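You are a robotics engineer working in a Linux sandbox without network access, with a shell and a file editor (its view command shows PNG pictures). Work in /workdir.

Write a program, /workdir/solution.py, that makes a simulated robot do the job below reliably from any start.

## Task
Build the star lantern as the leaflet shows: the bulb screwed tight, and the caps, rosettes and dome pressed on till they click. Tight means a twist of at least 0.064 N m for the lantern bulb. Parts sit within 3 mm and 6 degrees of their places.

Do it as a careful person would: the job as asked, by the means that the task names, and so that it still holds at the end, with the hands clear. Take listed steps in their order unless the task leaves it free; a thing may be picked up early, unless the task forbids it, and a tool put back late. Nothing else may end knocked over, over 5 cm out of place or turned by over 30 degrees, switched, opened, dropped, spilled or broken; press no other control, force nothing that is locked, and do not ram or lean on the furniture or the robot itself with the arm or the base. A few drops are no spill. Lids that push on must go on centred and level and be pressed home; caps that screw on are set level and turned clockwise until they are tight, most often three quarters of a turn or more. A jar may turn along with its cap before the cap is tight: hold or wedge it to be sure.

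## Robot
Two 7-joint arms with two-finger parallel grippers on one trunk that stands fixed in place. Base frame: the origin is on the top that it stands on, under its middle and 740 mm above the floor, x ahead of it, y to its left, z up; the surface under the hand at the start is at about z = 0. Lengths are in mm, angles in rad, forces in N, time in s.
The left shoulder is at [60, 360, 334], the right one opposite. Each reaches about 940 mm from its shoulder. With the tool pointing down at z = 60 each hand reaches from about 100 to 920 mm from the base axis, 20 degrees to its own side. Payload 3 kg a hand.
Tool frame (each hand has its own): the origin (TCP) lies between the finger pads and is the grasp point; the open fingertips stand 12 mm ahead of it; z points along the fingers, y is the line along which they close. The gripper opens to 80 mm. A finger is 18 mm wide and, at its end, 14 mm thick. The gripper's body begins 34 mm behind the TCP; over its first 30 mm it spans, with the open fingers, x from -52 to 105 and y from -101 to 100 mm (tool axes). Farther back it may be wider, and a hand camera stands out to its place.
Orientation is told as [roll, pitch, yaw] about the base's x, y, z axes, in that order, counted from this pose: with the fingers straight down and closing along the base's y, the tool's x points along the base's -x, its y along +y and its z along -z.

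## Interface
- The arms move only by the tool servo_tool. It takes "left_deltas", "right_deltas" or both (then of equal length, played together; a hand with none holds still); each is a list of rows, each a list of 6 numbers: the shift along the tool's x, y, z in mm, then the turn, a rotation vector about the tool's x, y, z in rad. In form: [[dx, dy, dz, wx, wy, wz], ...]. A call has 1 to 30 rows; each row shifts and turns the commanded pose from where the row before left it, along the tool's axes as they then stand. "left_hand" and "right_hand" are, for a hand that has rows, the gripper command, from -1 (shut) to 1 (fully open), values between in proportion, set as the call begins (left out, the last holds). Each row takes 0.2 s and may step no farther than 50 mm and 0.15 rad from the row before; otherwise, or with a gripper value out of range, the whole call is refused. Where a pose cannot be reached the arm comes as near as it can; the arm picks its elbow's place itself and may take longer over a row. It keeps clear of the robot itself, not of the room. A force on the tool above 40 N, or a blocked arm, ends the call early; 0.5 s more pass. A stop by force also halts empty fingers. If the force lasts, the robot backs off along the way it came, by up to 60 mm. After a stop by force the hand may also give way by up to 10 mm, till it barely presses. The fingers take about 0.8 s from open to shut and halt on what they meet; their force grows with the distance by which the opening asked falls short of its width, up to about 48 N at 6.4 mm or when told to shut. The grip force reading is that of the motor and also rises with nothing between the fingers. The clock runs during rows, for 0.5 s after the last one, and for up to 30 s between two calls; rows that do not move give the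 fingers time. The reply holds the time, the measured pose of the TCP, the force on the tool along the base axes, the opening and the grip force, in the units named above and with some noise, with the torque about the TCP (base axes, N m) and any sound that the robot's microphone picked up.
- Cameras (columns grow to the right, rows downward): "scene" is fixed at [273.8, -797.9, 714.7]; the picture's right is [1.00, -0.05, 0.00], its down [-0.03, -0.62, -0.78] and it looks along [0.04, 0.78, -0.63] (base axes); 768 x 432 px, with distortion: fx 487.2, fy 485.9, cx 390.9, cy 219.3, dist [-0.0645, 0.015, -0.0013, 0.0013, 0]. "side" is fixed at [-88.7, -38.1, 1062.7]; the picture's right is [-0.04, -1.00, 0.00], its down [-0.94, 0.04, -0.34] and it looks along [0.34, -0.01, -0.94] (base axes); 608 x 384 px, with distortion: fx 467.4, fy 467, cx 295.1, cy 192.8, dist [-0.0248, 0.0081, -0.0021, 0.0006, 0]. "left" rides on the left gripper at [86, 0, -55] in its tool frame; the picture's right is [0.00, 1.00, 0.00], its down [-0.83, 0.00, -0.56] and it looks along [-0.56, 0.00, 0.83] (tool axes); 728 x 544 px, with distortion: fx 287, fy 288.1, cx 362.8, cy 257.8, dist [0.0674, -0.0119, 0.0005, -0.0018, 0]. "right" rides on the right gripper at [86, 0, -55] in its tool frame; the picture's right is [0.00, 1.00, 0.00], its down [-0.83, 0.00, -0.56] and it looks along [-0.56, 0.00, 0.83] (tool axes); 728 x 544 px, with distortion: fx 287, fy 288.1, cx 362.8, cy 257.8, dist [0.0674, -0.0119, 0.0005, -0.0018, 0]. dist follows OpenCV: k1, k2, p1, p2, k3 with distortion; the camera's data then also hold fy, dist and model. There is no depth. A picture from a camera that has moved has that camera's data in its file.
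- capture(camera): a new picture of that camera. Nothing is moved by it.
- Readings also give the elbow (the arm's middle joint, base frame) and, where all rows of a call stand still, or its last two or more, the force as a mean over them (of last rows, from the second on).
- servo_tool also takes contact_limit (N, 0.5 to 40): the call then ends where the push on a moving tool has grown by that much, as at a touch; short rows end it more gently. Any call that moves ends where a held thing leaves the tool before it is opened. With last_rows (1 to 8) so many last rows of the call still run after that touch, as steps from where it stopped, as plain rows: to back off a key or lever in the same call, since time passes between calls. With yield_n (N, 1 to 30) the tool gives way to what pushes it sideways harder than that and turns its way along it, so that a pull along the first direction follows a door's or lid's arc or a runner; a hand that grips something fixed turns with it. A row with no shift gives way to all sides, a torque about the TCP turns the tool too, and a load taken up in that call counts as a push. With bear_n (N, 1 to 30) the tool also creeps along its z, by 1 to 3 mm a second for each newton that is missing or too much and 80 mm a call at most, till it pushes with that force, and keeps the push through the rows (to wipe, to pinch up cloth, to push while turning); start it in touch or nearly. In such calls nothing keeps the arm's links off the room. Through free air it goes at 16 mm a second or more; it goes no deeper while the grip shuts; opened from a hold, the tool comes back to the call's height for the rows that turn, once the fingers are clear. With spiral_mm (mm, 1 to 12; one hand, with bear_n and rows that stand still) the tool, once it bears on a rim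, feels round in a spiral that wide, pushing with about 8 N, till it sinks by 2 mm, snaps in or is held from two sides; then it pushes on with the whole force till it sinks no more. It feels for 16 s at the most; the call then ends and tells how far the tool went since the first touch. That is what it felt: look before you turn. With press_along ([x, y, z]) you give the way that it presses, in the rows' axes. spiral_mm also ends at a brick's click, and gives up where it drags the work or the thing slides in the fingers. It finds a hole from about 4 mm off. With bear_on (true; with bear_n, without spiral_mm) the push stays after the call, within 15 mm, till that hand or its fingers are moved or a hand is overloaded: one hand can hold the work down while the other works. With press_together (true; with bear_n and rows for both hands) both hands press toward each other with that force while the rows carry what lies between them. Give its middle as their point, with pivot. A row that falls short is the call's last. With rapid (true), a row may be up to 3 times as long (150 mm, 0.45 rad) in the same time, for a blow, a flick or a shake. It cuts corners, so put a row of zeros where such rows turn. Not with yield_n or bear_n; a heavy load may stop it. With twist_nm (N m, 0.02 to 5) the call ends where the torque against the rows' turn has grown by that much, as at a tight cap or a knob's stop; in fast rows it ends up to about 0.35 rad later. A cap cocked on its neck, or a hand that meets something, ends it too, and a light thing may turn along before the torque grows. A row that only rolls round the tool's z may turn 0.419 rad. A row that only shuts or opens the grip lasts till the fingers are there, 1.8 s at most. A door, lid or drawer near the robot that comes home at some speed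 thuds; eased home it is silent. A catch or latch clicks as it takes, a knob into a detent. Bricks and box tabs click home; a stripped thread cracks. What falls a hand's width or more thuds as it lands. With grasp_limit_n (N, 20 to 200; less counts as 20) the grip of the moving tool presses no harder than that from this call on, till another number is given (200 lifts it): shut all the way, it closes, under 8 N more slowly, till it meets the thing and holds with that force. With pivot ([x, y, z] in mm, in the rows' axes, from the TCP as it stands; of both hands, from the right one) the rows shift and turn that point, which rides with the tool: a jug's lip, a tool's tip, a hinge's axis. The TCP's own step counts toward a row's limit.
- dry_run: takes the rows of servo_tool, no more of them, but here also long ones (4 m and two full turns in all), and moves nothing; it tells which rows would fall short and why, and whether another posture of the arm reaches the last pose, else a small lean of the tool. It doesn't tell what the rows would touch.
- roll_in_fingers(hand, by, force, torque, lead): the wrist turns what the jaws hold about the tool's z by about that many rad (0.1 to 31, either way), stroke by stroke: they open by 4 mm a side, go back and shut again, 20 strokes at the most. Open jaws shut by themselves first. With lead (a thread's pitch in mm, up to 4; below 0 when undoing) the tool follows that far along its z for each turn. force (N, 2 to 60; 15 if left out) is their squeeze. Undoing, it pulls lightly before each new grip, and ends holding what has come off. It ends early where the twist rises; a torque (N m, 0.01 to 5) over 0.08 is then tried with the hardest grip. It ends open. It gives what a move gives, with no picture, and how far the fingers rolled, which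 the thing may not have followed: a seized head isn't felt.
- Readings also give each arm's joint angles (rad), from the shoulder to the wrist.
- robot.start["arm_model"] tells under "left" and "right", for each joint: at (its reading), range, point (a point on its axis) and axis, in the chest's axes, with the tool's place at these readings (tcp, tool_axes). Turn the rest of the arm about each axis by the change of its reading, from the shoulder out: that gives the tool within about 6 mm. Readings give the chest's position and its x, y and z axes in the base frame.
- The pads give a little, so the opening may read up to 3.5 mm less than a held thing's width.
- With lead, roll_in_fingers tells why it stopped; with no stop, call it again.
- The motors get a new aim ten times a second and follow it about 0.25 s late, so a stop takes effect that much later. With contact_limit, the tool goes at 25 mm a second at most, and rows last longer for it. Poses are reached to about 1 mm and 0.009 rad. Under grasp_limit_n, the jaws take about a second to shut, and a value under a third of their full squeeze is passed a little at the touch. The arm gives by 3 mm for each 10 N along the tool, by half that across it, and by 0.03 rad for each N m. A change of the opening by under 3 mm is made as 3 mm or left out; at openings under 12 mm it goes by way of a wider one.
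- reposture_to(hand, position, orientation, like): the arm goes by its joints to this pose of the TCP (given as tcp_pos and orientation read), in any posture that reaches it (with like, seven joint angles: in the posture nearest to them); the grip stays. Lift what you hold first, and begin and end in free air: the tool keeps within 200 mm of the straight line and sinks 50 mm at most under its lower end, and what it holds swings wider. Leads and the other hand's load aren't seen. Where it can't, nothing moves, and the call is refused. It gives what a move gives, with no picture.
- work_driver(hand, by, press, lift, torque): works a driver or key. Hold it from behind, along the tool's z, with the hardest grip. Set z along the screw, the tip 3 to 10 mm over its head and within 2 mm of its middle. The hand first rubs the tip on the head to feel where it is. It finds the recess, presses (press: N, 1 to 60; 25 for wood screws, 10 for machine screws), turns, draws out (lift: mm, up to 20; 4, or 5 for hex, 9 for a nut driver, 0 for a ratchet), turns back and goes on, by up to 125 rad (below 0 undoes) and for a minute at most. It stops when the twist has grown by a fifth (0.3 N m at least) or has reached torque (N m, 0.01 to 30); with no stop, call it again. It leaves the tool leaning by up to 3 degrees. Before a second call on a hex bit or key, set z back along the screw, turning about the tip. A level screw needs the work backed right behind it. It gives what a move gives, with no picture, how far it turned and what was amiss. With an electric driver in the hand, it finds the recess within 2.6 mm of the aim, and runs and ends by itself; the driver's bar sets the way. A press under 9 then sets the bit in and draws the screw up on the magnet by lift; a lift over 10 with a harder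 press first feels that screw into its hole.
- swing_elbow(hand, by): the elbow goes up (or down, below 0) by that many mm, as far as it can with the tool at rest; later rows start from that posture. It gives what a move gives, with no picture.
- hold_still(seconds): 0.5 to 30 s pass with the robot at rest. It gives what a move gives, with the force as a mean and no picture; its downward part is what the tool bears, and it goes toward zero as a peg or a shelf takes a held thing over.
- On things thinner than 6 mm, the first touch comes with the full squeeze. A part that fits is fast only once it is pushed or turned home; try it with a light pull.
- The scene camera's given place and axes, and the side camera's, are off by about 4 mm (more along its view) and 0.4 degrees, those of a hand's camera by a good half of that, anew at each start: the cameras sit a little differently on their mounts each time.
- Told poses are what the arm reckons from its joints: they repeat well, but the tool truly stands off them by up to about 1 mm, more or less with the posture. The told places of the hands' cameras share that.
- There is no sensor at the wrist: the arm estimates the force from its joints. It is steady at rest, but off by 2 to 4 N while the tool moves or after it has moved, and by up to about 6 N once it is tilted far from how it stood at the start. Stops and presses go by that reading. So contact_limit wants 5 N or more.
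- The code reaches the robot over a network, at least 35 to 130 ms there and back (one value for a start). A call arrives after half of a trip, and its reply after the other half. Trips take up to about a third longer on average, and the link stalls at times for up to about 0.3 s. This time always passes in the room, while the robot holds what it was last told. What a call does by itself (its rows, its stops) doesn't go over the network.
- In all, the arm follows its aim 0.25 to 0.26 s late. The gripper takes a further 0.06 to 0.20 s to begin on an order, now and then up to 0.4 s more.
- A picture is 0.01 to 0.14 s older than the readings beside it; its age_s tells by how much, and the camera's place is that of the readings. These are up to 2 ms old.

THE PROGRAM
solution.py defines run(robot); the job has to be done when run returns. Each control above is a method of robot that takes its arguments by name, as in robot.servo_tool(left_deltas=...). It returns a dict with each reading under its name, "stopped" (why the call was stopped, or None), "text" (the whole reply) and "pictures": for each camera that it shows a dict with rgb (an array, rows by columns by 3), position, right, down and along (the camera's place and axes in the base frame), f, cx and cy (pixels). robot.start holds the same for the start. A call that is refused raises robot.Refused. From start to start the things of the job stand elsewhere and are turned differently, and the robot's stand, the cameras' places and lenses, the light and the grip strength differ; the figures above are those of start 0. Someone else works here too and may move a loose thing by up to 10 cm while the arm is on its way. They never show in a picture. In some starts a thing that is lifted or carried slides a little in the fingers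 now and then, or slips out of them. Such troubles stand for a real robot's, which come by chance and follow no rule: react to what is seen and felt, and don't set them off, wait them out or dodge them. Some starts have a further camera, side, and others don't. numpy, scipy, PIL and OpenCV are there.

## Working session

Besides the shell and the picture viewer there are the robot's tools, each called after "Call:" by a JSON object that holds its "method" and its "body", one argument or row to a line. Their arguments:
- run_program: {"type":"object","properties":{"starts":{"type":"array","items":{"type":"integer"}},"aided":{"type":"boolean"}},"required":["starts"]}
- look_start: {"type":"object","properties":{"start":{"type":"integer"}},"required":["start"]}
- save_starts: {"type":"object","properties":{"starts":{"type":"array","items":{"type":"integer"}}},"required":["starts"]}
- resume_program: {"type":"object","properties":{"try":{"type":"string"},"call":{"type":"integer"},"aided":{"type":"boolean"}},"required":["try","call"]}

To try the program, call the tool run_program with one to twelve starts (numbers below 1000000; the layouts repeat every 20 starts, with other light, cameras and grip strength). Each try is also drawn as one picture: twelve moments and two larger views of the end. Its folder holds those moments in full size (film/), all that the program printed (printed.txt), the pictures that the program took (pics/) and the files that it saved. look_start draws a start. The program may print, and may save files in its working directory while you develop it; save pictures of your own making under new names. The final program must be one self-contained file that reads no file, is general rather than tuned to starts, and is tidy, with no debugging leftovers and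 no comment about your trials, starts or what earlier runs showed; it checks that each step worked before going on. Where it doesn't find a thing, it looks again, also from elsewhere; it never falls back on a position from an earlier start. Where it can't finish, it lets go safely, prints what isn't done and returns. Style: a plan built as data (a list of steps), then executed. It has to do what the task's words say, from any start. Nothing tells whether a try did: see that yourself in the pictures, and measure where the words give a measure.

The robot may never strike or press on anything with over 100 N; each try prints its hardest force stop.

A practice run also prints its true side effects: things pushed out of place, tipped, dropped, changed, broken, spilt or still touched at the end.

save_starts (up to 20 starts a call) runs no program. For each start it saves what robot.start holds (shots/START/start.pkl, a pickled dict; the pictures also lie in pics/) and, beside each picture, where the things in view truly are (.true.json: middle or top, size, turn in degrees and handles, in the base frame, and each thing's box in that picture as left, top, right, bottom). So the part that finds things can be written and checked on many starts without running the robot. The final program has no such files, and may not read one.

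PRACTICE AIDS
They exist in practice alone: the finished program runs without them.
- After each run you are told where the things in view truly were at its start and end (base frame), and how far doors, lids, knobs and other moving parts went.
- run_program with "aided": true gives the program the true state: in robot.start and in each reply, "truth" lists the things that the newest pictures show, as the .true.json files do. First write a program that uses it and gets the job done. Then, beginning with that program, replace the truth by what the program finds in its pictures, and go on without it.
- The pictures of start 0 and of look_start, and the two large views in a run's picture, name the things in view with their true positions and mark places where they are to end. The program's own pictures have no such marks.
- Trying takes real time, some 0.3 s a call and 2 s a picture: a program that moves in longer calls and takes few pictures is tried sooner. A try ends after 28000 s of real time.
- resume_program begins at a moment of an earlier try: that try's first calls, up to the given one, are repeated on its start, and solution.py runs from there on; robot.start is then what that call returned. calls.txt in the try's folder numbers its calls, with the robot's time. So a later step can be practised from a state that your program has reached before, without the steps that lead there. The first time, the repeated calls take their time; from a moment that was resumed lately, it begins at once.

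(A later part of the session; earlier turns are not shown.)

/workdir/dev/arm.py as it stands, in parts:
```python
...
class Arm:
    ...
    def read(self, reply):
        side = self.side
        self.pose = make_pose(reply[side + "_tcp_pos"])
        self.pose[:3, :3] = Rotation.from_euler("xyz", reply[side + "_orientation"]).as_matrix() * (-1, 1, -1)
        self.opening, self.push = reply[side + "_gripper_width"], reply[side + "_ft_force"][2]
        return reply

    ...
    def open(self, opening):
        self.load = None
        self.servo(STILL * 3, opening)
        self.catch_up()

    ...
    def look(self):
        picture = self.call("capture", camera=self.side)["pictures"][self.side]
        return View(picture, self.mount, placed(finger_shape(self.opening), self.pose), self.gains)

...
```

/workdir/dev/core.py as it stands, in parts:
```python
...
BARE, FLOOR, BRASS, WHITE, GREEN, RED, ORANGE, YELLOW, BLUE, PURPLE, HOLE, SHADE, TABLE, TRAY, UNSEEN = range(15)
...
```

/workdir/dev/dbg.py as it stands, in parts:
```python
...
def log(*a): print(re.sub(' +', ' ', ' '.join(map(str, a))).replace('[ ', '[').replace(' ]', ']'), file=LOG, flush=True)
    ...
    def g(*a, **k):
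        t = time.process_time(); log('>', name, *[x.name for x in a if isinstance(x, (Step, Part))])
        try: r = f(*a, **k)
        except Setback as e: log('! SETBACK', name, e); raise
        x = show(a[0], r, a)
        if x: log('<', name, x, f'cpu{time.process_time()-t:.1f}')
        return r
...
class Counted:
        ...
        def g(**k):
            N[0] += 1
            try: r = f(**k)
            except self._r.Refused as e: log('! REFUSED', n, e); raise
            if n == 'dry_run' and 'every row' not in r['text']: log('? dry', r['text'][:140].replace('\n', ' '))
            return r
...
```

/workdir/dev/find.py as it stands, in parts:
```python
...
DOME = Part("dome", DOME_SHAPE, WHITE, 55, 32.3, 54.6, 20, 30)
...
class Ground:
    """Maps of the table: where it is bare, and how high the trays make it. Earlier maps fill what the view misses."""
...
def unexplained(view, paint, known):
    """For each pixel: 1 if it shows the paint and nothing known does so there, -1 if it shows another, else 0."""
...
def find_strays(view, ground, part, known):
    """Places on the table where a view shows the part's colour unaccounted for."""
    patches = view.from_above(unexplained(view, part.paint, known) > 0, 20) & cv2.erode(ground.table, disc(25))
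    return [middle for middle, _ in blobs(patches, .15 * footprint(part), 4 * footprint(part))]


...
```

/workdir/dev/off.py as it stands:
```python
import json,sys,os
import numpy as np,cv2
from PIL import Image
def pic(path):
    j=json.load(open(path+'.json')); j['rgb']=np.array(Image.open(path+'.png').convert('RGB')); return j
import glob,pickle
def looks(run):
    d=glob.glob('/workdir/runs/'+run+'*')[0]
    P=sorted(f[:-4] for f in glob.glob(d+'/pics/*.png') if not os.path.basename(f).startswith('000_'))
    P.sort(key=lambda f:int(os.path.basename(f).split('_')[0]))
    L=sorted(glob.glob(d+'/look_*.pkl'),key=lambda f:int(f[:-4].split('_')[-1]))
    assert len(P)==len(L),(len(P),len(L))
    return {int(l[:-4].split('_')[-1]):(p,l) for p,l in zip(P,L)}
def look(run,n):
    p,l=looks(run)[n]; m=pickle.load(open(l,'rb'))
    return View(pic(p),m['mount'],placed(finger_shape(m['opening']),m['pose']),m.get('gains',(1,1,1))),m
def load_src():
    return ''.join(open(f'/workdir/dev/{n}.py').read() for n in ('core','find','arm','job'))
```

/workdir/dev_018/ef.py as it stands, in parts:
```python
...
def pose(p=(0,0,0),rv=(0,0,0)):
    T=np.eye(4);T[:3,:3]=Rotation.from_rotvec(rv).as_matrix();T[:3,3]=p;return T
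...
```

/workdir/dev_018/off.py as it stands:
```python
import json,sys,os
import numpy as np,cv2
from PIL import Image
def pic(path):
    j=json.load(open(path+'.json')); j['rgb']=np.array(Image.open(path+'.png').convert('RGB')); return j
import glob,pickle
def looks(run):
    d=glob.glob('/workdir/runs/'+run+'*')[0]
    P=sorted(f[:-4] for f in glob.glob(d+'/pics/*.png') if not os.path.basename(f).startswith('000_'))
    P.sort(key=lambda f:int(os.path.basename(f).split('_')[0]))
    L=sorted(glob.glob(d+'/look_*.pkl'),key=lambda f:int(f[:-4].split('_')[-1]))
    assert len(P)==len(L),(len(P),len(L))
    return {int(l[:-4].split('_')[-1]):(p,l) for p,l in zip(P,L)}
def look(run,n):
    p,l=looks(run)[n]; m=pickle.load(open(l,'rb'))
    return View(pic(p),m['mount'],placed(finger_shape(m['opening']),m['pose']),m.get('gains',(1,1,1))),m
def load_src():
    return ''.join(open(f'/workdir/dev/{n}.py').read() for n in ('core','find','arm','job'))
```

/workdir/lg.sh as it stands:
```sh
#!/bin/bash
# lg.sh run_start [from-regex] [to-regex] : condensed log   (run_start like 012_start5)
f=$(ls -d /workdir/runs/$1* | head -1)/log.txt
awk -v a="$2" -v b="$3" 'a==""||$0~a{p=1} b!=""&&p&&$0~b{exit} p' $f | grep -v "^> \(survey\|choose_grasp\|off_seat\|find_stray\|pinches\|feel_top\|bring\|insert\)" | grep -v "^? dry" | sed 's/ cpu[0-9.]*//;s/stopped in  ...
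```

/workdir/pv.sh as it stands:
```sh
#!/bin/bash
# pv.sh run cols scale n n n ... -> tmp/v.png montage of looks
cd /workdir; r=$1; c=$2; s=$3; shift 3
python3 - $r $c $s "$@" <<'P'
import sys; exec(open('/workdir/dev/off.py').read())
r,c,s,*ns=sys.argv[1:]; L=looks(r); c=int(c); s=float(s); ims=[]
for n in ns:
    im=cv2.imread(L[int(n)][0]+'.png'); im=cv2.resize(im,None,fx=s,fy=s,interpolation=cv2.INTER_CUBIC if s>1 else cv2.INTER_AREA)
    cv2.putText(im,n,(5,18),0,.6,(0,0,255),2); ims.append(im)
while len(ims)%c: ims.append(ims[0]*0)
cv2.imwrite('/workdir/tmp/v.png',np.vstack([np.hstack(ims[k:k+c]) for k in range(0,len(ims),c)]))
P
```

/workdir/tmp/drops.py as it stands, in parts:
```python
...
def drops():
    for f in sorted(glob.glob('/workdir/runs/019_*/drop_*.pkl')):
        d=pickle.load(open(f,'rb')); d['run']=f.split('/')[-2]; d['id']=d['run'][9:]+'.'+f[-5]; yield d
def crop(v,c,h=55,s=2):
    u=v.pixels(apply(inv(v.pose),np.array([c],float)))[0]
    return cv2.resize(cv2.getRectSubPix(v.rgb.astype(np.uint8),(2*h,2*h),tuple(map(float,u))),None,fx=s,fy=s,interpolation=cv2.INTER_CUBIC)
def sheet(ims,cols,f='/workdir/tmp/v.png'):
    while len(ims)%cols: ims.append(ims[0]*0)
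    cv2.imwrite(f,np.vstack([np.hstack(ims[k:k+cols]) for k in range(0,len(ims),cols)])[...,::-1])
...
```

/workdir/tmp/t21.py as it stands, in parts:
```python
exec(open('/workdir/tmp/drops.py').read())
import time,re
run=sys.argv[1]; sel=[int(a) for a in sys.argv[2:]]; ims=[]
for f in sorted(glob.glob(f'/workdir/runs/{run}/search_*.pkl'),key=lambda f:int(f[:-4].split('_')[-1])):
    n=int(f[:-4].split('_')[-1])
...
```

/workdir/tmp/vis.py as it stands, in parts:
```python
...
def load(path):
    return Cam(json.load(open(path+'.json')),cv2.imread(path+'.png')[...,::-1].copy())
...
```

Call:
{"method": "run_program", "body": {
  "starts": [26,27,28,29],
  "aided": true
}}

```text
start 26: the program ran to its end; ended at 1683 s after 947 calls; force stops 0; side effects: none; picture: runs/022_start26/film.png
truly, at the start (base frame, mm): lantern frame middle [307.0, -35.0, 22.0], turned -85.0 degrees; red star point middle [395.0, 244.0, 14.0], turned -86.0 degrees; yellow star point middle [232.0, 371.0, 14.0], turned -104.0 degrees; blue star point middle [404.0, 349.0, 14.0], turned -91.0 degrees; orange star point middle [231.0, 261.0, 14.0], turned -82.0 degrees; purple star point middle [317.0, 362.0, 14.0], turned -101.0 degrees; brass cap middle [275.0, -239.0, 13.0], turned -90.0 degrees; brass cap middle [225.0, -274.0, 13.0], turned -90.0 degrees; brass cap middle [273.0, -314.0, 13.0], turned -90.0 degrees; brass cap middle [226.0, -354.0, 13.0], turned -90.0 degrees; brass cap middle [276.0, -389.0, 13.0], turned -90.0 degrees; green rosette middle [410.0, -241.0, 14.0], turned -90.0 degrees; green rosette middle [413.0, -311.0, 14.0], turned -73.0 degrees; green rosette middle [340.0, -243.0, 14.0], turned -56.0 degrees; green rosette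 middle [339.0, -313.0, 14.0], turned -39.0 degrees; green rosette middle [341.0, -383.0, 14.0], turned -22.0 degrees
truly, at the end (base frame, mm): lantern frame middle [306.0, -37.0, 22.0], turned -86.0 degrees; red star point middle [369.0, -33.0, 24.0], turned 4.0 degrees; yellow star point middle [314.0, 32.0, 24.0], turned 76.0 degrees; blue star point middle [236.0, 0.0, 24.0], turned 148.0 degrees; orange star point middle [241.0, -84.0, 24.0], turned -140.0 degrees; purple star point middle [324.0, -104.0, 24.0], turned -68.0 degrees; brass cap middle [355.0, -34.0, 43.0], turned -95.0 degrees; brass cap middle [253.0, -75.0, 43.0], turned -64.0 degrees; brass cap middle [248.0, -7.0, 43.0], turned -46.0 degrees; brass cap middle [319.0, -91.0, 43.0], turned -87.0 degrees; brass cap middle [311.0, 19.0, 43.0], turned -18.0 degrees; green rosette middle [363.0, 18.0, 24.0], turned -86.0 degrees; green rosette middle [265.0, 42.0, 24.0], turned -52.0 degrees; green rosette middle [211.0, -43.0, 24.0], turned -14.0 degrees; green rosette middle [276.0, -121.0, 24.0], turned -50.0 degrees; green rosette middle [370.0, -83.0, 24.0], turned -15.0 degrees
purple point: injected drop r60
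cap 1: injected drop r54
cap 2: injected drop r30
cap 2: the right hand didn't get where it was sent
dome: injected drop r92
dome: injected drop r168
dome: injected drop r44
The lantern is built.

start 27: the program ran to its end; ended at 1451 s after 848 calls; force stops 1, the hardest at 40 N; side effects: none; picture: runs/022_start27/film.png
truly, at the start (base frame, mm): lantern frame middle [316.0, -27.0, 22.0], turned -92.0 degrees; red star point middle [412.0, 253.0, 14.0], turned -78.0 degrees; yellow star point middle [233.0, 357.0, 14.0], turned -96.0 degrees; blue star point middle [407.0, 358.0, 14.0], turned -83.0 degrees; orange star point middle [248.0, 248.0, 14.0], turned -74.0 degrees; purple star point middle [319.0, 360.0, 14.0], turned -93.0 degrees; brass cap middle [274.0, -224.0, 13.0], turned -92.0 degrees; brass cap middle [223.0, -257.0, 13.0], turned -92.0 degrees; brass cap middle [268.0, -299.0, 13.0], turned -92.0 degrees; brass cap middle [220.0, -337.0, 13.0], turned -92.0 degrees; brass cap middle [268.0, -374.0, 13.0], turned -92.0 degrees; green rosette middle [409.0, -232.0, 14.0], turned -92.0 degrees; green rosette middle [408.0, -302.0, 14.0], turned -75.0 degrees; green rosette middle [339.0, -232.0, 14.0], turned -58.0 degrees; green rosette middle [334.0, -302.0, 14.0], turned -41.0 degrees; green rosette middle [333.0, -372.0, 14.0], turned -24.0 degrees
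truly, at the end (base frame, mm): lantern frame middle [316.0, -29.0, 22.0], turned -91.0 degrees; red star point middle [381.0, -31.0, 24.0], turned -1.0 degrees; yellow star point middle [332.0, 39.0, 24.0], turned 71.0 degrees; blue star point middle [250.0, 14.0, 24.0], turned 143.0 degrees; orange star point middle [248.0, -71.0, 24.0], turned -145.0 degrees; purple star point middle [329.0, -99.0, 24.0], turned -73.0 degrees; brass cap middle [366.0, -30.0, 43.0], turned -74.0 degrees; brass cap middle [260.0, -62.0, 43.0], turned -82.0 degrees; brass cap middle [327.0, 26.0, 43.0], turned -56.0 degrees; brass cap middle [324.0, -85.0, 43.0], turned -92.0 degrees; brass cap middle [261.0, 6.0, 43.0], turned -36.0 degrees; green rosette middle [378.0, 20.0, 24.0], turned -19.0 degrees; green rosette middle [283.0, 53.0, 24.0], turned -56.0 degrees; green rosette middle [222.0, -27.0, 24.0], turned -19.0 degrees; green rosette middle [279.0, -110.0, 24.0], turned -55.0 degrees; green rosette middle [376.0, -81.0, 24.0], turned -19.0 degrees
purple point: injected drop r204
yellow point: injected drop r58
cap 4: injected drop r226
dome: injected drop r9
dome: injected drop r0
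dome: injected drop r132
The lantern is built.

start 28: the program crashed; ended at 1189 s after 721 calls; force stops 2, the hardest at 41 N; side effects: none; picture: runs/022_start28/film.png
truly, at the start (base frame, mm): lantern frame middle [278.0, 141.0, 22.0], turned -97.0 degrees; red star point middle [383.0, 377.0, 14.0], turned -81.0 degrees; yellow star point middle [211.0, 490.0, 14.0], turned -99.0 degrees; blue star point middle [384.0, 481.0, 14.0], turned -86.0 degrees; orange star point middle [219.0, 380.0, 14.0], turned -77.0 degrees; purple star point middle [297.0, 488.0, 14.0], turned -96.0 degrees; brass cap middle [202.0, -89.0, 13.0], turned -83.0 degrees; brass cap middle [157.0, -129.0, 13.0], turned -83.0 degrees; brass cap middle [208.0, -163.0, 13.0], turned -83.0 degrees; brass cap middle [166.0, -209.0, 13.0], turned -83.0 degrees; brass cap middle [220.0, -238.0, 13.0], turned -83.0 degrees; green rosette middle [337.0, -76.0, 14.0], turned -83.0 degrees; green rosette middle [347.0, -145.0, 14.0], turned -66.0 degrees; green rosette middle [267.0, -86.0, 14.0], turned -49.0 degrees; green rosette middle [274.0, -156.0, 14.0], turned -32.0 degrees; green rosette middle [284.0, -225.0, 14.0], turned -15.0 degrees
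truly, at the end (base frame, mm): lantern frame middle [279.0, 142.0, 22.0], turned -97.0 degrees; red star point middle [342.0, 135.0, 24.0], turned -7.0 degrees; yellow star point middle [300.0, 209.0, 24.0], turned 65.0 degrees; blue star point middle [218.0, 193.0, 24.0], turned 137.0 degrees; orange star point middle [207.0, 108.0, 24.0], turned -151.0 degrees; purple star point middle [285.0, 73.0, 24.0], turned -78.0 degrees; brass cap middle [328.0, 136.0, 43.0], turned -88.0 degrees; brass cap middle [295.0, 196.0, 43.0], turned -37.0 degrees; brass cap middle [228.0, 183.0, 43.0], turned -72.0 degrees; brass cap middle [282.0, 86.0, 43.0], turned -66.0 degrees; brass cap middle [220.0, 115.0, 43.0], turned -83.0 degrees; green rosette middle [346.0, 185.0, 24.0], turned -24.0 degrees; green rosette middle [254.0, 228.0, 24.0], turned -96.0 degrees; green rosette middle [185.0, 153.0, 24.0], turned -24.0 degrees; green rosette middle [235.0, 65.0, 24.0], turned 155.0 degrees; green rosette middle [407.0, -284.0, -13.0], turned -85.0 degrees
orange point: injected drop r50
rosette 2: injected drop r164
rosette 4: injected drop r91
rosette 5: injected drop r105
rosette 5: no rosette was found
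two misses

start 29: the program crashed; ended at 1426 s after 829 calls; force stops 0; side effects: none; picture: runs/022_start29/film.png
truly, at the start (base frame, mm): lantern frame middle [305.0, -17.0, 22.0], turned -82.0 degrees; red star point middle [414.0, 223.0, 14.0], turned -88.0 degrees; yellow star point middle [257.0, 356.0, 14.0], turned -106.0 degrees; blue star point middle [428.0, 327.0, 14.0], turned -93.0 degrees; orange star point middle [252.0, 246.0, 14.0], turned -84.0 degrees; purple star point middle [342.0, 344.0, 14.0], turned -103.0 degrees; brass cap middle [271.0, -231.0, 13.0], turned -92.0 degrees; brass cap middle [220.0, -264.0, 13.0], turned -92.0 degrees; brass cap middle [265.0, -306.0, 13.0], turned -92.0 degrees; brass cap middle [217.0, -344.0, 13.0], turned -92.0 degrees; brass cap middle [265.0, -381.0, 13.0], turned -92.0 degrees; green rosette middle [406.0, -240.0, 14.0], turned -92.0 degrees; green rosette middle [405.0, -310.0, 14.0], turned -75.0 degrees; green rosette middle [336.0, -239.0, 14.0], turned -58.0 degrees; green rosette middle [331.0, -309.0, 14.0], turned -41.0 degrees; green rosette middle [330.0, -379.0, 14.0], turned -24.0 degrees
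truly, at the end (base frame, mm): lantern frame middle [306.0, -18.0, 22.0], turned -82.0 degrees; red star point middle [370.0, -9.0, 24.0], turned 8.0 degrees; yellow star point middle [311.0, 52.0, 24.0], turned 80.0 degrees; blue star point middle [234.0, 15.0, 24.0], turned 152.0 degrees; orange star point middle [246.0, -70.0, 24.0], turned -136.0 degrees; purple star point middle [330.0, -84.0, 24.0], turned -64.0 degrees; brass cap middle [308.0, 38.0, 43.0], turned -129.0 degrees; brass cap middle [256.0, -59.0, 43.0], turned -56.0 degrees; brass cap middle [355.0, -11.0, 43.0], turned -59.0 degrees; brass cap middle [323.0, -71.0, 43.0], turned -93.0 degrees; brass cap middle [247.0, 8.0, 43.0], turned -23.0 degrees; green rosette middle [360.0, 41.0, 24.0], turned 26.0 degrees; green rosette middle [260.0, 58.0, 24.0], turned -46.0 degrees; green rosette middle [213.0, -31.0, 24.0], turned -118.0 degrees; green rosette middle [283.0, -104.0, 24.0], turned -82.0 degrees; green rosette middle [374.0, -60.0, 24.0], turned -10.0 degrees
red point: injected drop r225
purple point: injected drop r49
cap 1: injected drop r123
rosette 1: injected drop r71
rosette 3: injected drop r112
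dome: injected drop r0
dome: injected drop r48
dome: no dome was found
two misses
```

```bash
cd /workdir; cat > sm.sh <<'P'
#!/bin/bash
# sm.sh run_start : one line per drop episode
grep -h "^DROP\|^SEARCH\|^< find_stray\|^! SET\|^< pinches\|passed its limit" /workdir/runs/$1/log.txt | sed 's/ cpu.*//;s/^< pinches \([0-9]*\) \([^;]*\);.*/P\1 \2/;s/^< find_stray/F/;s/^SEARCH/S/;s/ point//;s/ true//;s/^\. \(#[0-9]*\).*passed its limit.*/FORCE\1/;s/\.[0-9]*\([], )]\)/\1/g;s/^! SETBACK/!/' | uniq | awk '/^DROP/{printf "\n"} {printf "%s | ", $0}' | cut -c1-${2:-500}; echo
P
chmod +x sm.sh; for s in 26 27 28 29; do echo == $s; ./sm.sh 022_start$s | grep "dome\|FORCE\|!"; done
```

```text
== 26
DROP cap 2 [307 -64 79] r30 | S cap [300 -111] True ([300, -111, 22], 90) | F [300 -110 21] tilt 90 | P141 3 [297 -113 31 0 -0] w15 | ! set_down the right hand didn't get where it was sent | ! rescue the right hand didn't get where it was sent | S cap [518 -399] True ([517, -400, 9], 0) | F [517 -398 8] tilt 5 | 
DROP dome [342 40 108] r92 | S dome [387 117] True None | F [384 113 26] tilt 0 | 
DROP dome [380 106 106] r168 | S dome [387 116] True None | F [384 113 26] tilt 0 | 
DROP dome [318 -0 106] r44 | S dome [322 172] True None | F [321 156 28] tilt 179 | P4612 4 [320 159 50 -1 1] w55 | S dome [575 280] True None | F [569 281 28] tilt 179 | P3983 3 [570 281 52 -0 1] w55 | S dome [543 350] True None | F [542 350 30] tilt 95 | P4231 1 [557 350 34 -0 1] w56 | S dome [626 409] True None | F [625 410 26] tilt 0 | 
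== 27
DROP dome [314 -22 106] r9 | S dome [319 -0] True None | F [334 21 50] tilt 12 | P4101 0 [331 22 63 -0 -0] w55 | S dome [419 121] True None | F [419 120 26] tilt 0 | FORCE#747 | 
DROP dome [309 -29 107] r0 | S dome [350 -17] True None | F [334 21 49] tilt 9 | P4104 0 [331 20 70 -0 -0] w56 | S dome [420 120] True None | F [420 120 27] tilt 0 | 
DROP dome [387 76 107] r132 | S dome [398 99] True None | F [397 96 26] tilt 0 | 
== 28
DROP orange [221 133 85] r50 | S orange [208 162] True ([219, 170, 44], 0) | F [218 170 43] tilt 3 | P447 1 [222 167 41 -0 0] w70 | S orange [375 638] True ([383, 630, 10], 0) | F [382 630 9] tilt 0 | FORCE#319 | 
DROP rosette 5 [329 58 84] r105 | S rosette [321 14] True ([320, 15, 18], 139) | F [320 14 20] tilt 107 | P347 3 [321 4 20 1 -0] w41 | S rosette [464 -240] True ([464, -241, 10], 180) | F [464 -241 9] tilt 179 | P4572 5 [464 -241 14 0 -0] w42 | FORCE#675 | F None | 
== 29
DROP dome [299 -18 131] r0 | S dome [361 42] True None | F [358 41 41] tilt 0 | P2860 0 [358 41 59 -0 -0] w56 | S dome [432 119] True None | F [431 118 26] tilt 0 | 
DROP dome [332 15 106] r48 | S dome [315 112] False None | F None | S dome [323 113] False None | F None | 
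```

```bash
cd /workdir && for s in 27 28; do ./lg.sh 022_start$s | grep -v fit_frame | grep -B4 -A3 "passed its limit" | sed 's/(the readings.*//' | cut -c1-150; done
```

```text
. #742 1255.6 l [419.3 121. 45.8 -0.67 0.21] w65.8 g0.0 F[-0.7 -0.9 -0.3] 
. #743 1258.2 l [419.3 121. 45.8 -0.67 0.21] w54.7 g28.5 F[-0.9 -0.9 -0.1] 
. #744 1259.5 l [418.9 121.4 73.8 -0.67 0.21] w54.7 g28.3 F[-1.4 0.4 -0.5] 
. #746 1261.2 l [353.4 30.4 107.8 -1.03 0.21] w54.7 g28.5 F[-0.9 2.7 -1.7] 
. #747 1262.1 l [345. 19.5 107.6 -1.08 0.21] w66.6 g0.0 F[0.4 1.4 0.] the force on the tool passed its limit at 40 N 
DROP dome [309.33 -29.92 107.9] r0
. #748 1263.5 l [345.1 19.4 107.8 -1.08 0.21] w77.7 g0.0 F[-1.5 0.6 0.3] 
. #749 1265.5 l [345.4 19.4 167.7 -1.08 0.21] w77.7 g0.1 F[-0.4 0.6 -0.3] 
. #315 561.2 r [329. 137.5 63.7 0.83 -0.] w0.6 g0.1 F[-2.3 -3.9 25.2] 
. #316 562.1 r [329. 137.5 63.7 0.83 -0.] w0.6 g0.0 F[-2.7 -4.7 27.8] 
. #317 563.1 r [329.1 137.5 63.7 0.83 -0.] w0.6 g0.0 F[-3.7 -6.6 32.7] 
. #318 564.1 r [329.1 137.5 63.7 0.83 -0.] w0.6 g0.0 F[-4.2 -7.5 35.4] 
. #319 565.0 r [329.3 137.4 63.7 0.83 -0.] w0.6 g0.1 F[0.5 1. 0.2] heard: snap | the force on the tool passed its limit at 41 N 
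. #320 565.9 r [328.9 137.7 78.2 0.83 -0.] w0.6 g0.2 F[-0.3 0.8 0.] 
> carry_out cap 2
. #321 569.7 r [419.8 -280.6 299.1 -0. 0.6] w79.6 g0.1 F[-1.9 0.9 -1.1] 
--
> rescue rosette
< pinches 4572 5.0 [464.12 -241.04 14.79 0.71 -0.42] w42; 5.0 [460.51 -246.43 14.71 0.97 -0.42] w40;
. #673 1112.2 r [454.5 -249.4 76.7 0.71 -0.42] w50.2 g0.0 F[-1.3 2.1 -0.3] 
. #674 1114.3 r [455.2 -249.2 42.1 0.71 -0.42] w50.2 g0.0 F[-1. 1.6 0.4] 
. #675 1117.5 r [464.3 -241.2 15.3 0.71 -0.42] w50.2 g0.1 F[-1.5 0.9 1.9] the force on the tool passed its limit at 40 N 
. #676 1120.0 r [464.3 -241.2 15.3 0.71 -0.42] w40.4 g21.4 F[-1.2 1.1 2.] 
. #677 1121.2 r [464.4 -241.4 32.9 0.71 -0.42] w40.4 g21.6 F[-0.8 1.8 0.1] 
> set_down
```

```bash
cd /workdir && ./lg.sh 022_start28 "#677" | grep -v fit_frame | head -14 | cut -c1-170; ./lg.sh 022_start28 "carry_out cap 1" "carry_out cap 2" | grep -v fit_frame | tail -34 | sed 's/(the readings.*//' | cut -c1-120; ls runs/022_start29/look_* | sed 's/.*look_//;s/.pkl//' | sort -n | tail -22 | tr '\n' ' '; ./lg.sh 022_start29 "DROP dome .332" | grep -v "fit_frame" | head -5
```

```text
. #677 1121.2 r [464.4 -241.4 32.9 0.71 -0.42] w40.4 g21.6 F[-0.8 1.8 0.1] 
> set_down
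. #679 1125.3 r [479.4 -320.2 84.4 0.1 0.77] w40.4 g21.7 F[-2.1 1.1 -0.1] 
. #680 1127.7 r [479.9 -320.2 42.9 0.1 0.77] w40.4 g22.0 F[-0.8 -0.1 -1.6] 
. #681 1130.8 r [480.8 -320.4 23. 0.1 0.77] w40.4 g22.0 F[-1.3 1.8 -1.1] TOUCH
. #682 1132.2 r [480.7 -320.5 22.9 0.1 0.77] w52.4 g0.0 F[-1.4 1.7 -1.5] 
. #683 1133.3 r [480.4 -320.1 43. 0.09 0.77] w52.4 g0.0 F[-1.9 0.7 -1.8] 
. #685 1135.2 r [530. -314.9 170.3 0.09 0.6] w80.0 g0.1 F[-0.4 2.6 -0.5] 
. #687 1137.9 r [419.6 -279.5 299.7 0.01 0.6] w80.0 g0.0 F[-1.2 2.2 -1.2] 
. #689 1140.7 r [399.9 -59.6 299.3 -0. 0.6] w80.0 g0.0 F[-0.7 0.2 -1.] 
. #691 1144.5 r [399.6 -469.8 300.7 -0. 0.6] w80.0 g0.1 F[-0.6 1.5 -1.] 
. #693 1147.2 r [519.6 -329.7 300. -0.3 0.6] w80.0 g0.1 F[-0.1 1.7 0.9] 
. #695 1150.6 r [330.1 -159.5 299.9 0.7 0.6] w80.0 g0.0 F[-1. 1.6 -1.] 
< find_stray None
. #289 529.8 r [327.9 136.2 68.9 0.83 -0.] w26.8 g0.0 F[-0.5 1.2 -1.5] 
. #290 531.0 r [327.9 136. 80. 0.83 0.] w26.8 g0.1 F[0.4 -0.1 0.4] 
. #291 533.5 r [327.9 135.9 79.9 0.83 0.] w0.6 g0.1 F[0.4 -0.1 0.5] 
. #292 536.5 r [327.8 136.2 64.9 0.83 0.] w0.6 g0.2 F[-0.8 -0.1 1.] TOUCH
< feel_top 1.1
. #293 537.4 r [327.9 136.3 64.9 0.83 0.] w0.6 g0.0 F[-0.7 -0.2 3.] 
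. #294 538.4 r [328. 136.4 64.7 0.83 0.] w0.6 g0.2 F[-0.6 1. 6.9] 
. #295 539.3 r [328.4 136.9 64.8 0.83 0.] w0.6 g0.0 F[-1.3 -0.4 9.3] 
. #296 540.3 r [328.5 136.9 64.6 0.83 0.] w0.6 g0.1 F[-1.9 -0.8 13.8] 
. #297 541.2 r [328.6 137.1 64.5 0.83 -0.] w0.6 g0.0 F[-2.5 -1. 15.8] 
. #298 542.2 r [328.5 137.4 64.4 0.83 -0.] w0.6 g0.1 F[-3.1 -1.7 18.] 
. #299 543.1 r [328.7 137.6 63.9 0.83 -0.] w0.6 g0.0 F[-2.3 -1.1 21.7] 
. #300 544.1 r [329. 137.8 63.8 0.83 -0.] w0.6 g0.0 F[-2.7 -2.7 24.4] 
. #301 545.0 r [329. 137.8 63.7 0.84 -0.] w0.6 g0.0 F[-3.3 -3.9 26.9] 
. #302 546.0 r [329.1 137.8 63.7 0.84 -0.] w0.6 g0.0 F[-4.2 -5.9 31.9] 
. #303 546.9 r [327.9 136.3 65. 0.83 0.] w0.6 g0.0 F[-1.2 1. 2.7] 
. #304 547.9 r [327.8 135.8 78.8 0.83 0.] w0.6 g0.2 F[-0.8 0.7 -1.] 
. #305 549.0 r [327.5 135.8 79.9 0.83 0.] w0.6 g0.1 F[0. 0.9 -1.] 
. #306 550.6 r [327.4 135.8 79.9 0.83 0.] w0.6 g0.0 F[-0.1 0.9 -1.] 
. #307 553.6 r [327.9 135.9 65. 0.83 0.] w0.6 g0.1 F[-0.1 1.4 0.7] TOUCH
< feel_top 1.2
. #308 554.5 r [328. 136. 65. 0.83 0.] w0.6 g0.0 F[-0.1 0.8 2.4] 
. #309 555.5 r [328.3 136.4 64.8 0.83 0.] w0.6 g0.0 F[-2.5 -1.1 7.2] 
. #310 556.4 r [328.4 136.3 64.8 0.83 0.] w0.6 g0.1 F[-2.3 -0.4 9.] 
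. #311 557.4 r [328.4 137. 64.4 0.83 0.] w0.6 g0.2 F[-3.9 -2.8 13.2] 
. #312 558.3 r [328.6 137. 64.2 0.83 -0.] w0.6 g0.2 F[-3.7 -2.1 15.1] 
. #313 559.3 r [328.6 137.4 64. 0.83 -0.] w0.6 g0.0 F[-2.2 -2.6 17.7] 
. #314 560.2 r [328.9 137.3 63.9 0.83 -0.] w0.6 g0.0 F[-1.9 -1.7 20.4] 
. #315 561.2 r [329. 137.5 63.7 0.83 -0.] w0.6 g0.1 F[-2.3 -3.9 25.2] 
. #316 562.1 r [329. 137.5 63.7 0.83 -0.] w0.6 g0.0 F[-2.7 -4.7 27.8] 
. #317 563.1 r [329.1 137.5 63.7 0.83 -0.] w0.6 g0.0 F[-3.7 -6.6 32.7] 
. #318 564.1 r [329.1 137.5 63.7 0.83 -0.] w0.6 g0.0 F[-4.2 -7.5 35.4] 
. #319 565.0 r [329.3 137.4 63.7 0.83 -0.] w0.6 g0.1 F[0.5 1. 0.2] heard: snap | the force on the tool passed its limit 
. #320 565.9 r [328.9 137.7 78.2 0.83 -0.] w0.6 g0.2 F[-0.3 0.8 0.] 
778 780 782 785 788 791 793 795 797 799 801 803 805 810 812 814 816 819 822 825 827 829 DROP dome [332.48 15.17 106.71] r48
. #772 1310.9 l [325.5 8.7 106.9 -0.98 0.] w77.9 g0.1 F[2.2 0. 0.5] 
. #773 1312.8 l [325.9 8.6 167.1 -0.98 0.] w77.9 g0.0 F[1.1 0.3 1.3] 
. #775 1315.2 l [356.1 -31.4 170.1 -0.93 0.6] w77.9 g0.2 F[-1.3 -0.3 2.2] 
. #777 1318.7 l [420.7 280.3 299.6 -0. 0.6] w77.9 g0.1 F[-0.6 -1.8 1.7] 
```

```bash
cd /workdir && ./pv.sh 022_start28 3 0.55 $(ls runs/022_start28/look_* | sed 's/.*look_//;s/.pkl//' | sort -n | awk '$1>=668 && $1<=688' | tail -3 | tr '\n' ' ') && cp tmp/v.png tmp/a.png && ./pv.sh 022_start29 3 0.55 776 778 780 785 788 791 && python3 -c "
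import cv2,numpy as np
cv2.imwrite('/workdir/tmp/v.png',np.vstack([cv2.imread('/workdir/tmp/a.png'),cv2.imread('/workdir/tmp/v.png')]))"; ./lg.sh 022_start28 "carry_out cap 1" "carry_out cap 2" | grep -v fit_frame | grep -B4 -A16 "^> click" | cut -c1-120 | head -24
```

```text
. #276 515.4 r [327.8 136.4 69. 0.83 0.] w15.0 g36.8 F[-0.7 2.4 -0.5] 
. #277 518.2 r [328.2 136.3 51.5 0.83 0.] w15.0 g36.7 F[-1.6 1.5 -0.6] TOUCH
T 278 brass cap [0.39 -0.06 -0.04] 1 -96.0 -60.7
< off_seat [0.15 0.39 1.]
> click cap 1
. #279 519.3 r [328.3 136.3 51.5 0.83 0.] w15.0 g37.1 F[-1.8 1. 1.3] 
. #280 520.3 r [328.3 136.4 51.4 0.83 0.] w15.0 g37.3 F[-2.8 -1.2 6.4] 
. #281 521.3 r [328.4 136.4 51.4 0.83 0.] w15.0 g36.9 F[-3.4 -2.2 8.9] 
. #282 522.2 r [328.5 136.6 51.1 0.83 0.] w14.8 g37.3 F[-4.1 -3.5 13.] 
. #283 523.2 r [328.5 136.8 50.6 0.83 -0.] w14.8 g37.0 F[-0.3 -0.8 13.1] 
. #284 524.1 r [328.7 136.7 49.7 0.83 -0.01] w14.8 g37.1 F[-2. -3. 17.] 
. #285 525.2 r [328.7 137.2 48.4 0.83 -0.01] w14.8 g36.6 F[-1.8 -3.1 17.6] 
. #286 526.1 r [328.8 137.3 47.4 0.83 -0.01] w14.8 g36.8 F[-1.8 -3.4 18.5] 
. #287 527.1 r [328.2 136.3 47.7 0.83 -0.] w14.8 g37.1 F[0.3 3.3 2.6] 
. #288 528.4 r [327.8 136. 47.2 0.83 -0.] w26.8 g0.1 F[-1.1 1.1 0.4] 
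. #289 529.8 r [327.9 136.2 68.9 0.83 -0.] w26.8 g0.0 F[-0.5 1.2 -1.5] 
. #290 531.0 r [327.9 136. 80. 0.83 0.] w26.8 g0.1 F[0.4 -0.1 0.4] 
. #291 533.5 r [327.9 135.9 79.9 0.83 0.] w0.6 g0.1 F[0.4 -0.1 0.5] 
. #292 536.5 r [327.8 136.2 64.9 0.83 0.] w0.6 g0.2 F[-0.8 -0.1 1.] TOUCH
< feel_top 1.1
. #293 537.4 r [327.9 136.3 64.9 0.83 0.] w0.6 g0.0 F[-0.7 -0.2 3.] 
```

View /workdir/tmp/v.png

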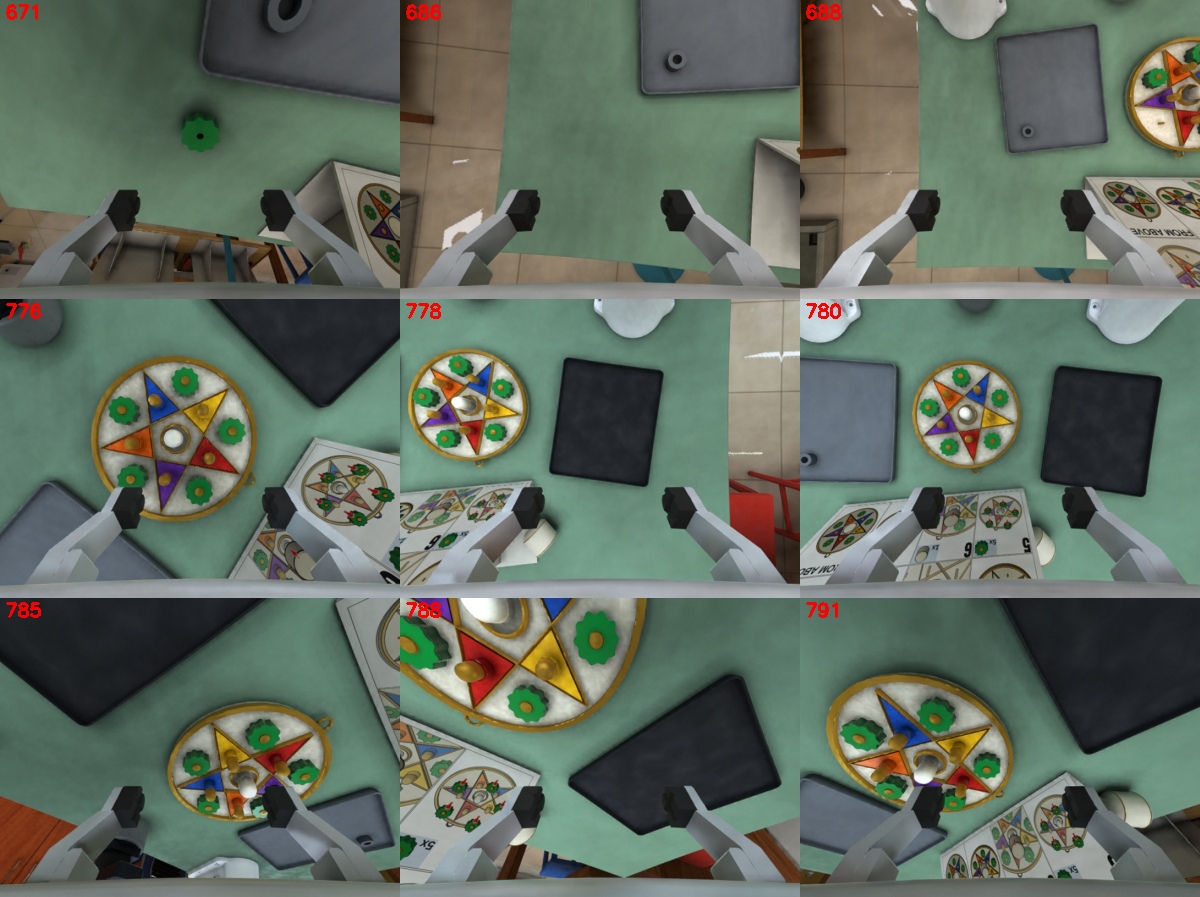

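```bash
cd /workdir && cat > tmp/t25.py <<'P'
import glob,re,sys
for d in sorted(sum([glob.glob('/workdir/runs/%s*'%a) for a in sys.argv[1:]],[])):
    out={}; step=None; prev=0; tips=0
    for l in open(d+'/log.txt'):
        if l.startswith('> carry_out'): step=l.split()[2][:3]; tips=0; prev=0; f0=0
        if l.startswith('< feel_top'): tips+=1
        m=re.match(r'\. #.* g(\S+) F\[(.*?)\]',l)
        if m:
            if 'snap' in l: out.setdefault(step,[]).append('%d%s'%(prev,'t'*tips))
            prev=float(m[2].split()[2])
    print(d[-11:],'; '.join(k+' '+' '.join(v) for k,v in out.items()))
P
python3 tmp/t25.py 018 02
cat > tmp/t26.py <<'P'
exec(open('/workdir/tmp/drops.py').read())
run='022_start29'; d=pickle.load(open(sorted(glob.glob(f'/workdir/runs/{run}/search_*.pkl'))[-1],'rb')); known=d['known']; g=None; ims=[]
for n in (778,780,782,793,795):
    v,_=look(run,n); g=Ground(v,known,g); print(n,v.pose[:3,3].round(),find_strays(v,g,DOME,known))
    u=unexplained(v,WHITE,known); c=(600,200,25); ims.append(crop(v,c,90,1)); v.rgb=np.repeat((u[...,None]+1)*127.,3,2); ims.append(crop(v,c,90,1))
print(known[-13][0].round()[:4])
sheet(ims,6)
P
python3 tmp/t26.py
```

```text
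018_start10 cap 18 21t 9 22 15; ros 10 0 0 0 0; dom 16
018_start11 cap 22 22 24 24 10; ros 0 6 0 9 7; dom 21
018_start12 cap 13 9 24 15 15; ros 7 3 0 0 3; dom 15
018_start13 cap 15 18 23 16 13; ros 7 0 6 0 7; dom 15
018_start14 cap 16 16 16 19 18; ros 6 6 -3 0 4; dom 12
018_start16 cap 15 13t 21 10 13; ros 0 6 6 0 7; dom 13
/018_start8 cap 34tt 15 18 12 21; ros 10 0 6 0 7; dom 21t
/018_start9 cap 22 19 11 15 10; ros 0 10 0 0 8; dom 21
020_start20 cap 6 22 21 13 17; ros 4 9 -1 0 -1; dom 23
020_start25 cap 13 23 21 22 16; ros 10 0 12 2 10
020_start31 cap 22 19 13 25 16; ros 0 0 0 0 7; dom 14
020_start35 cap 12 18 19 12 16; ros 5 8 5 -1 5; dom 15
021_start21 cap 17 17 14 7 21; ros 5 8 4 1 7
021_start22 cap 21 21 16 21 25; ros 8
021_start23 cap 23 20 24 23 21; ros 6 0 2 0 0
021_start24 cap 13 18 10 21 20; ros 5 7 7 0 5
022_start26 cap 17t 16 20t 22 20t; ros -1 -1 6 4 0; dom 19
022_start27 cap 22 10 15 22t 13; ros 7 4 8 0 0; dom 12
022_start28 cap 35tt 15 10 12 15; ros 5 7 4 6
022_start29 cap 17 13 12 20 19; ros 0 5 4 2 7
778 [381. 278. 394.] []
780 [361.  58. 394.] []
782 [362. 468. 394.] [array([315.25188537, 112.92559075])]
793 [485. 317. 394.] []
795 [299. 184. 394.] []
[[ 524. -314.    0.]
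 [ 488.  138.    0.]
 [ 752. -296.    0.]
 [ 715.  156.    0.]]
```

View /workdir/tmp/v.png

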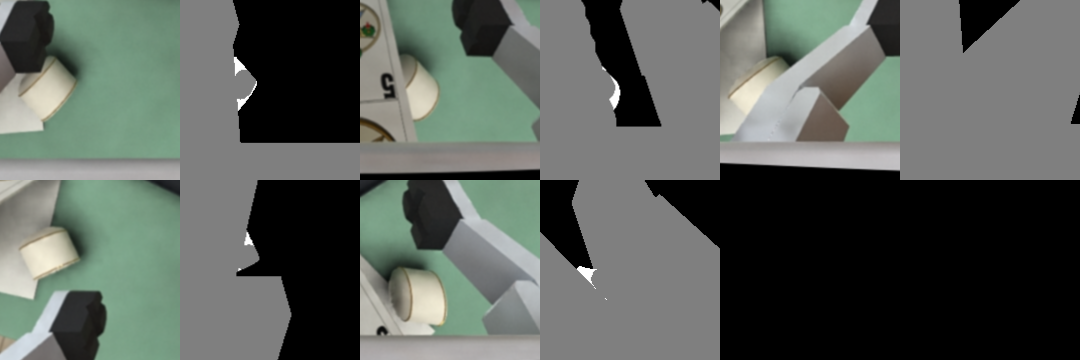

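```bash
cd /workdir && cat mk.sh && wc -l dev/*.py && grep -n "headroom" dev/*.py
```

```text
#!/bin/bash
# mk.sh [final|extra.py]
cd /workdir
if [ "$1" = final ]; then cat dev/core.py dev/find.py dev/arm.py dev/job.py > solution.py; else cat dev/core.py dev/find.py dev/arm.py dev/job.py dev/dbg.py $1 > solution.py; fi
python3 -m py_compile solution.py && wc -l solution.py
   305 dev/arm.py
    59 dev/ba_frame.py
    66 dev/ba_parts.py
   336 dev/core.py
   317 dev/core_v0.py
    90 dev/dbg.py
     6 dev/ed.py
    80 dev/ef.py
    33 dev/exp1.py
    13 dev/exp1run.py
    47 dev/exp2run.py
   203 dev/find.py
   561 dev/job.py
    18 dev/off.py
     6 dev/rs.py
    23 dev/x3.py
    43 dev/x4.py
     8 dev/x5.py
    53 dev/x6.py
    32 dev/x7.py
  2299 total
dev/arm.py:78:    def margin(self, points, aims, headroom=1):
dev/arm.py:81:        cells, z = cell_of(places), places[:, 2] - headroom
dev/job.py:138:            if obstacles.margin(points, fine, headroom=8) >= 9 and obstacles.margin(points, ends):
dev/job.py:204:            margin = natural and obstacles.margin(hand_points(width + PINCH_PLAY), [aim], headroom=0)
dev/job.py:216:                margin = obstacles.margin(points, [aim], headroom=.5)
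dev/job.py:327:            free = obstacles.margin(points, line(hover, aim, 5), headroom=0)
```

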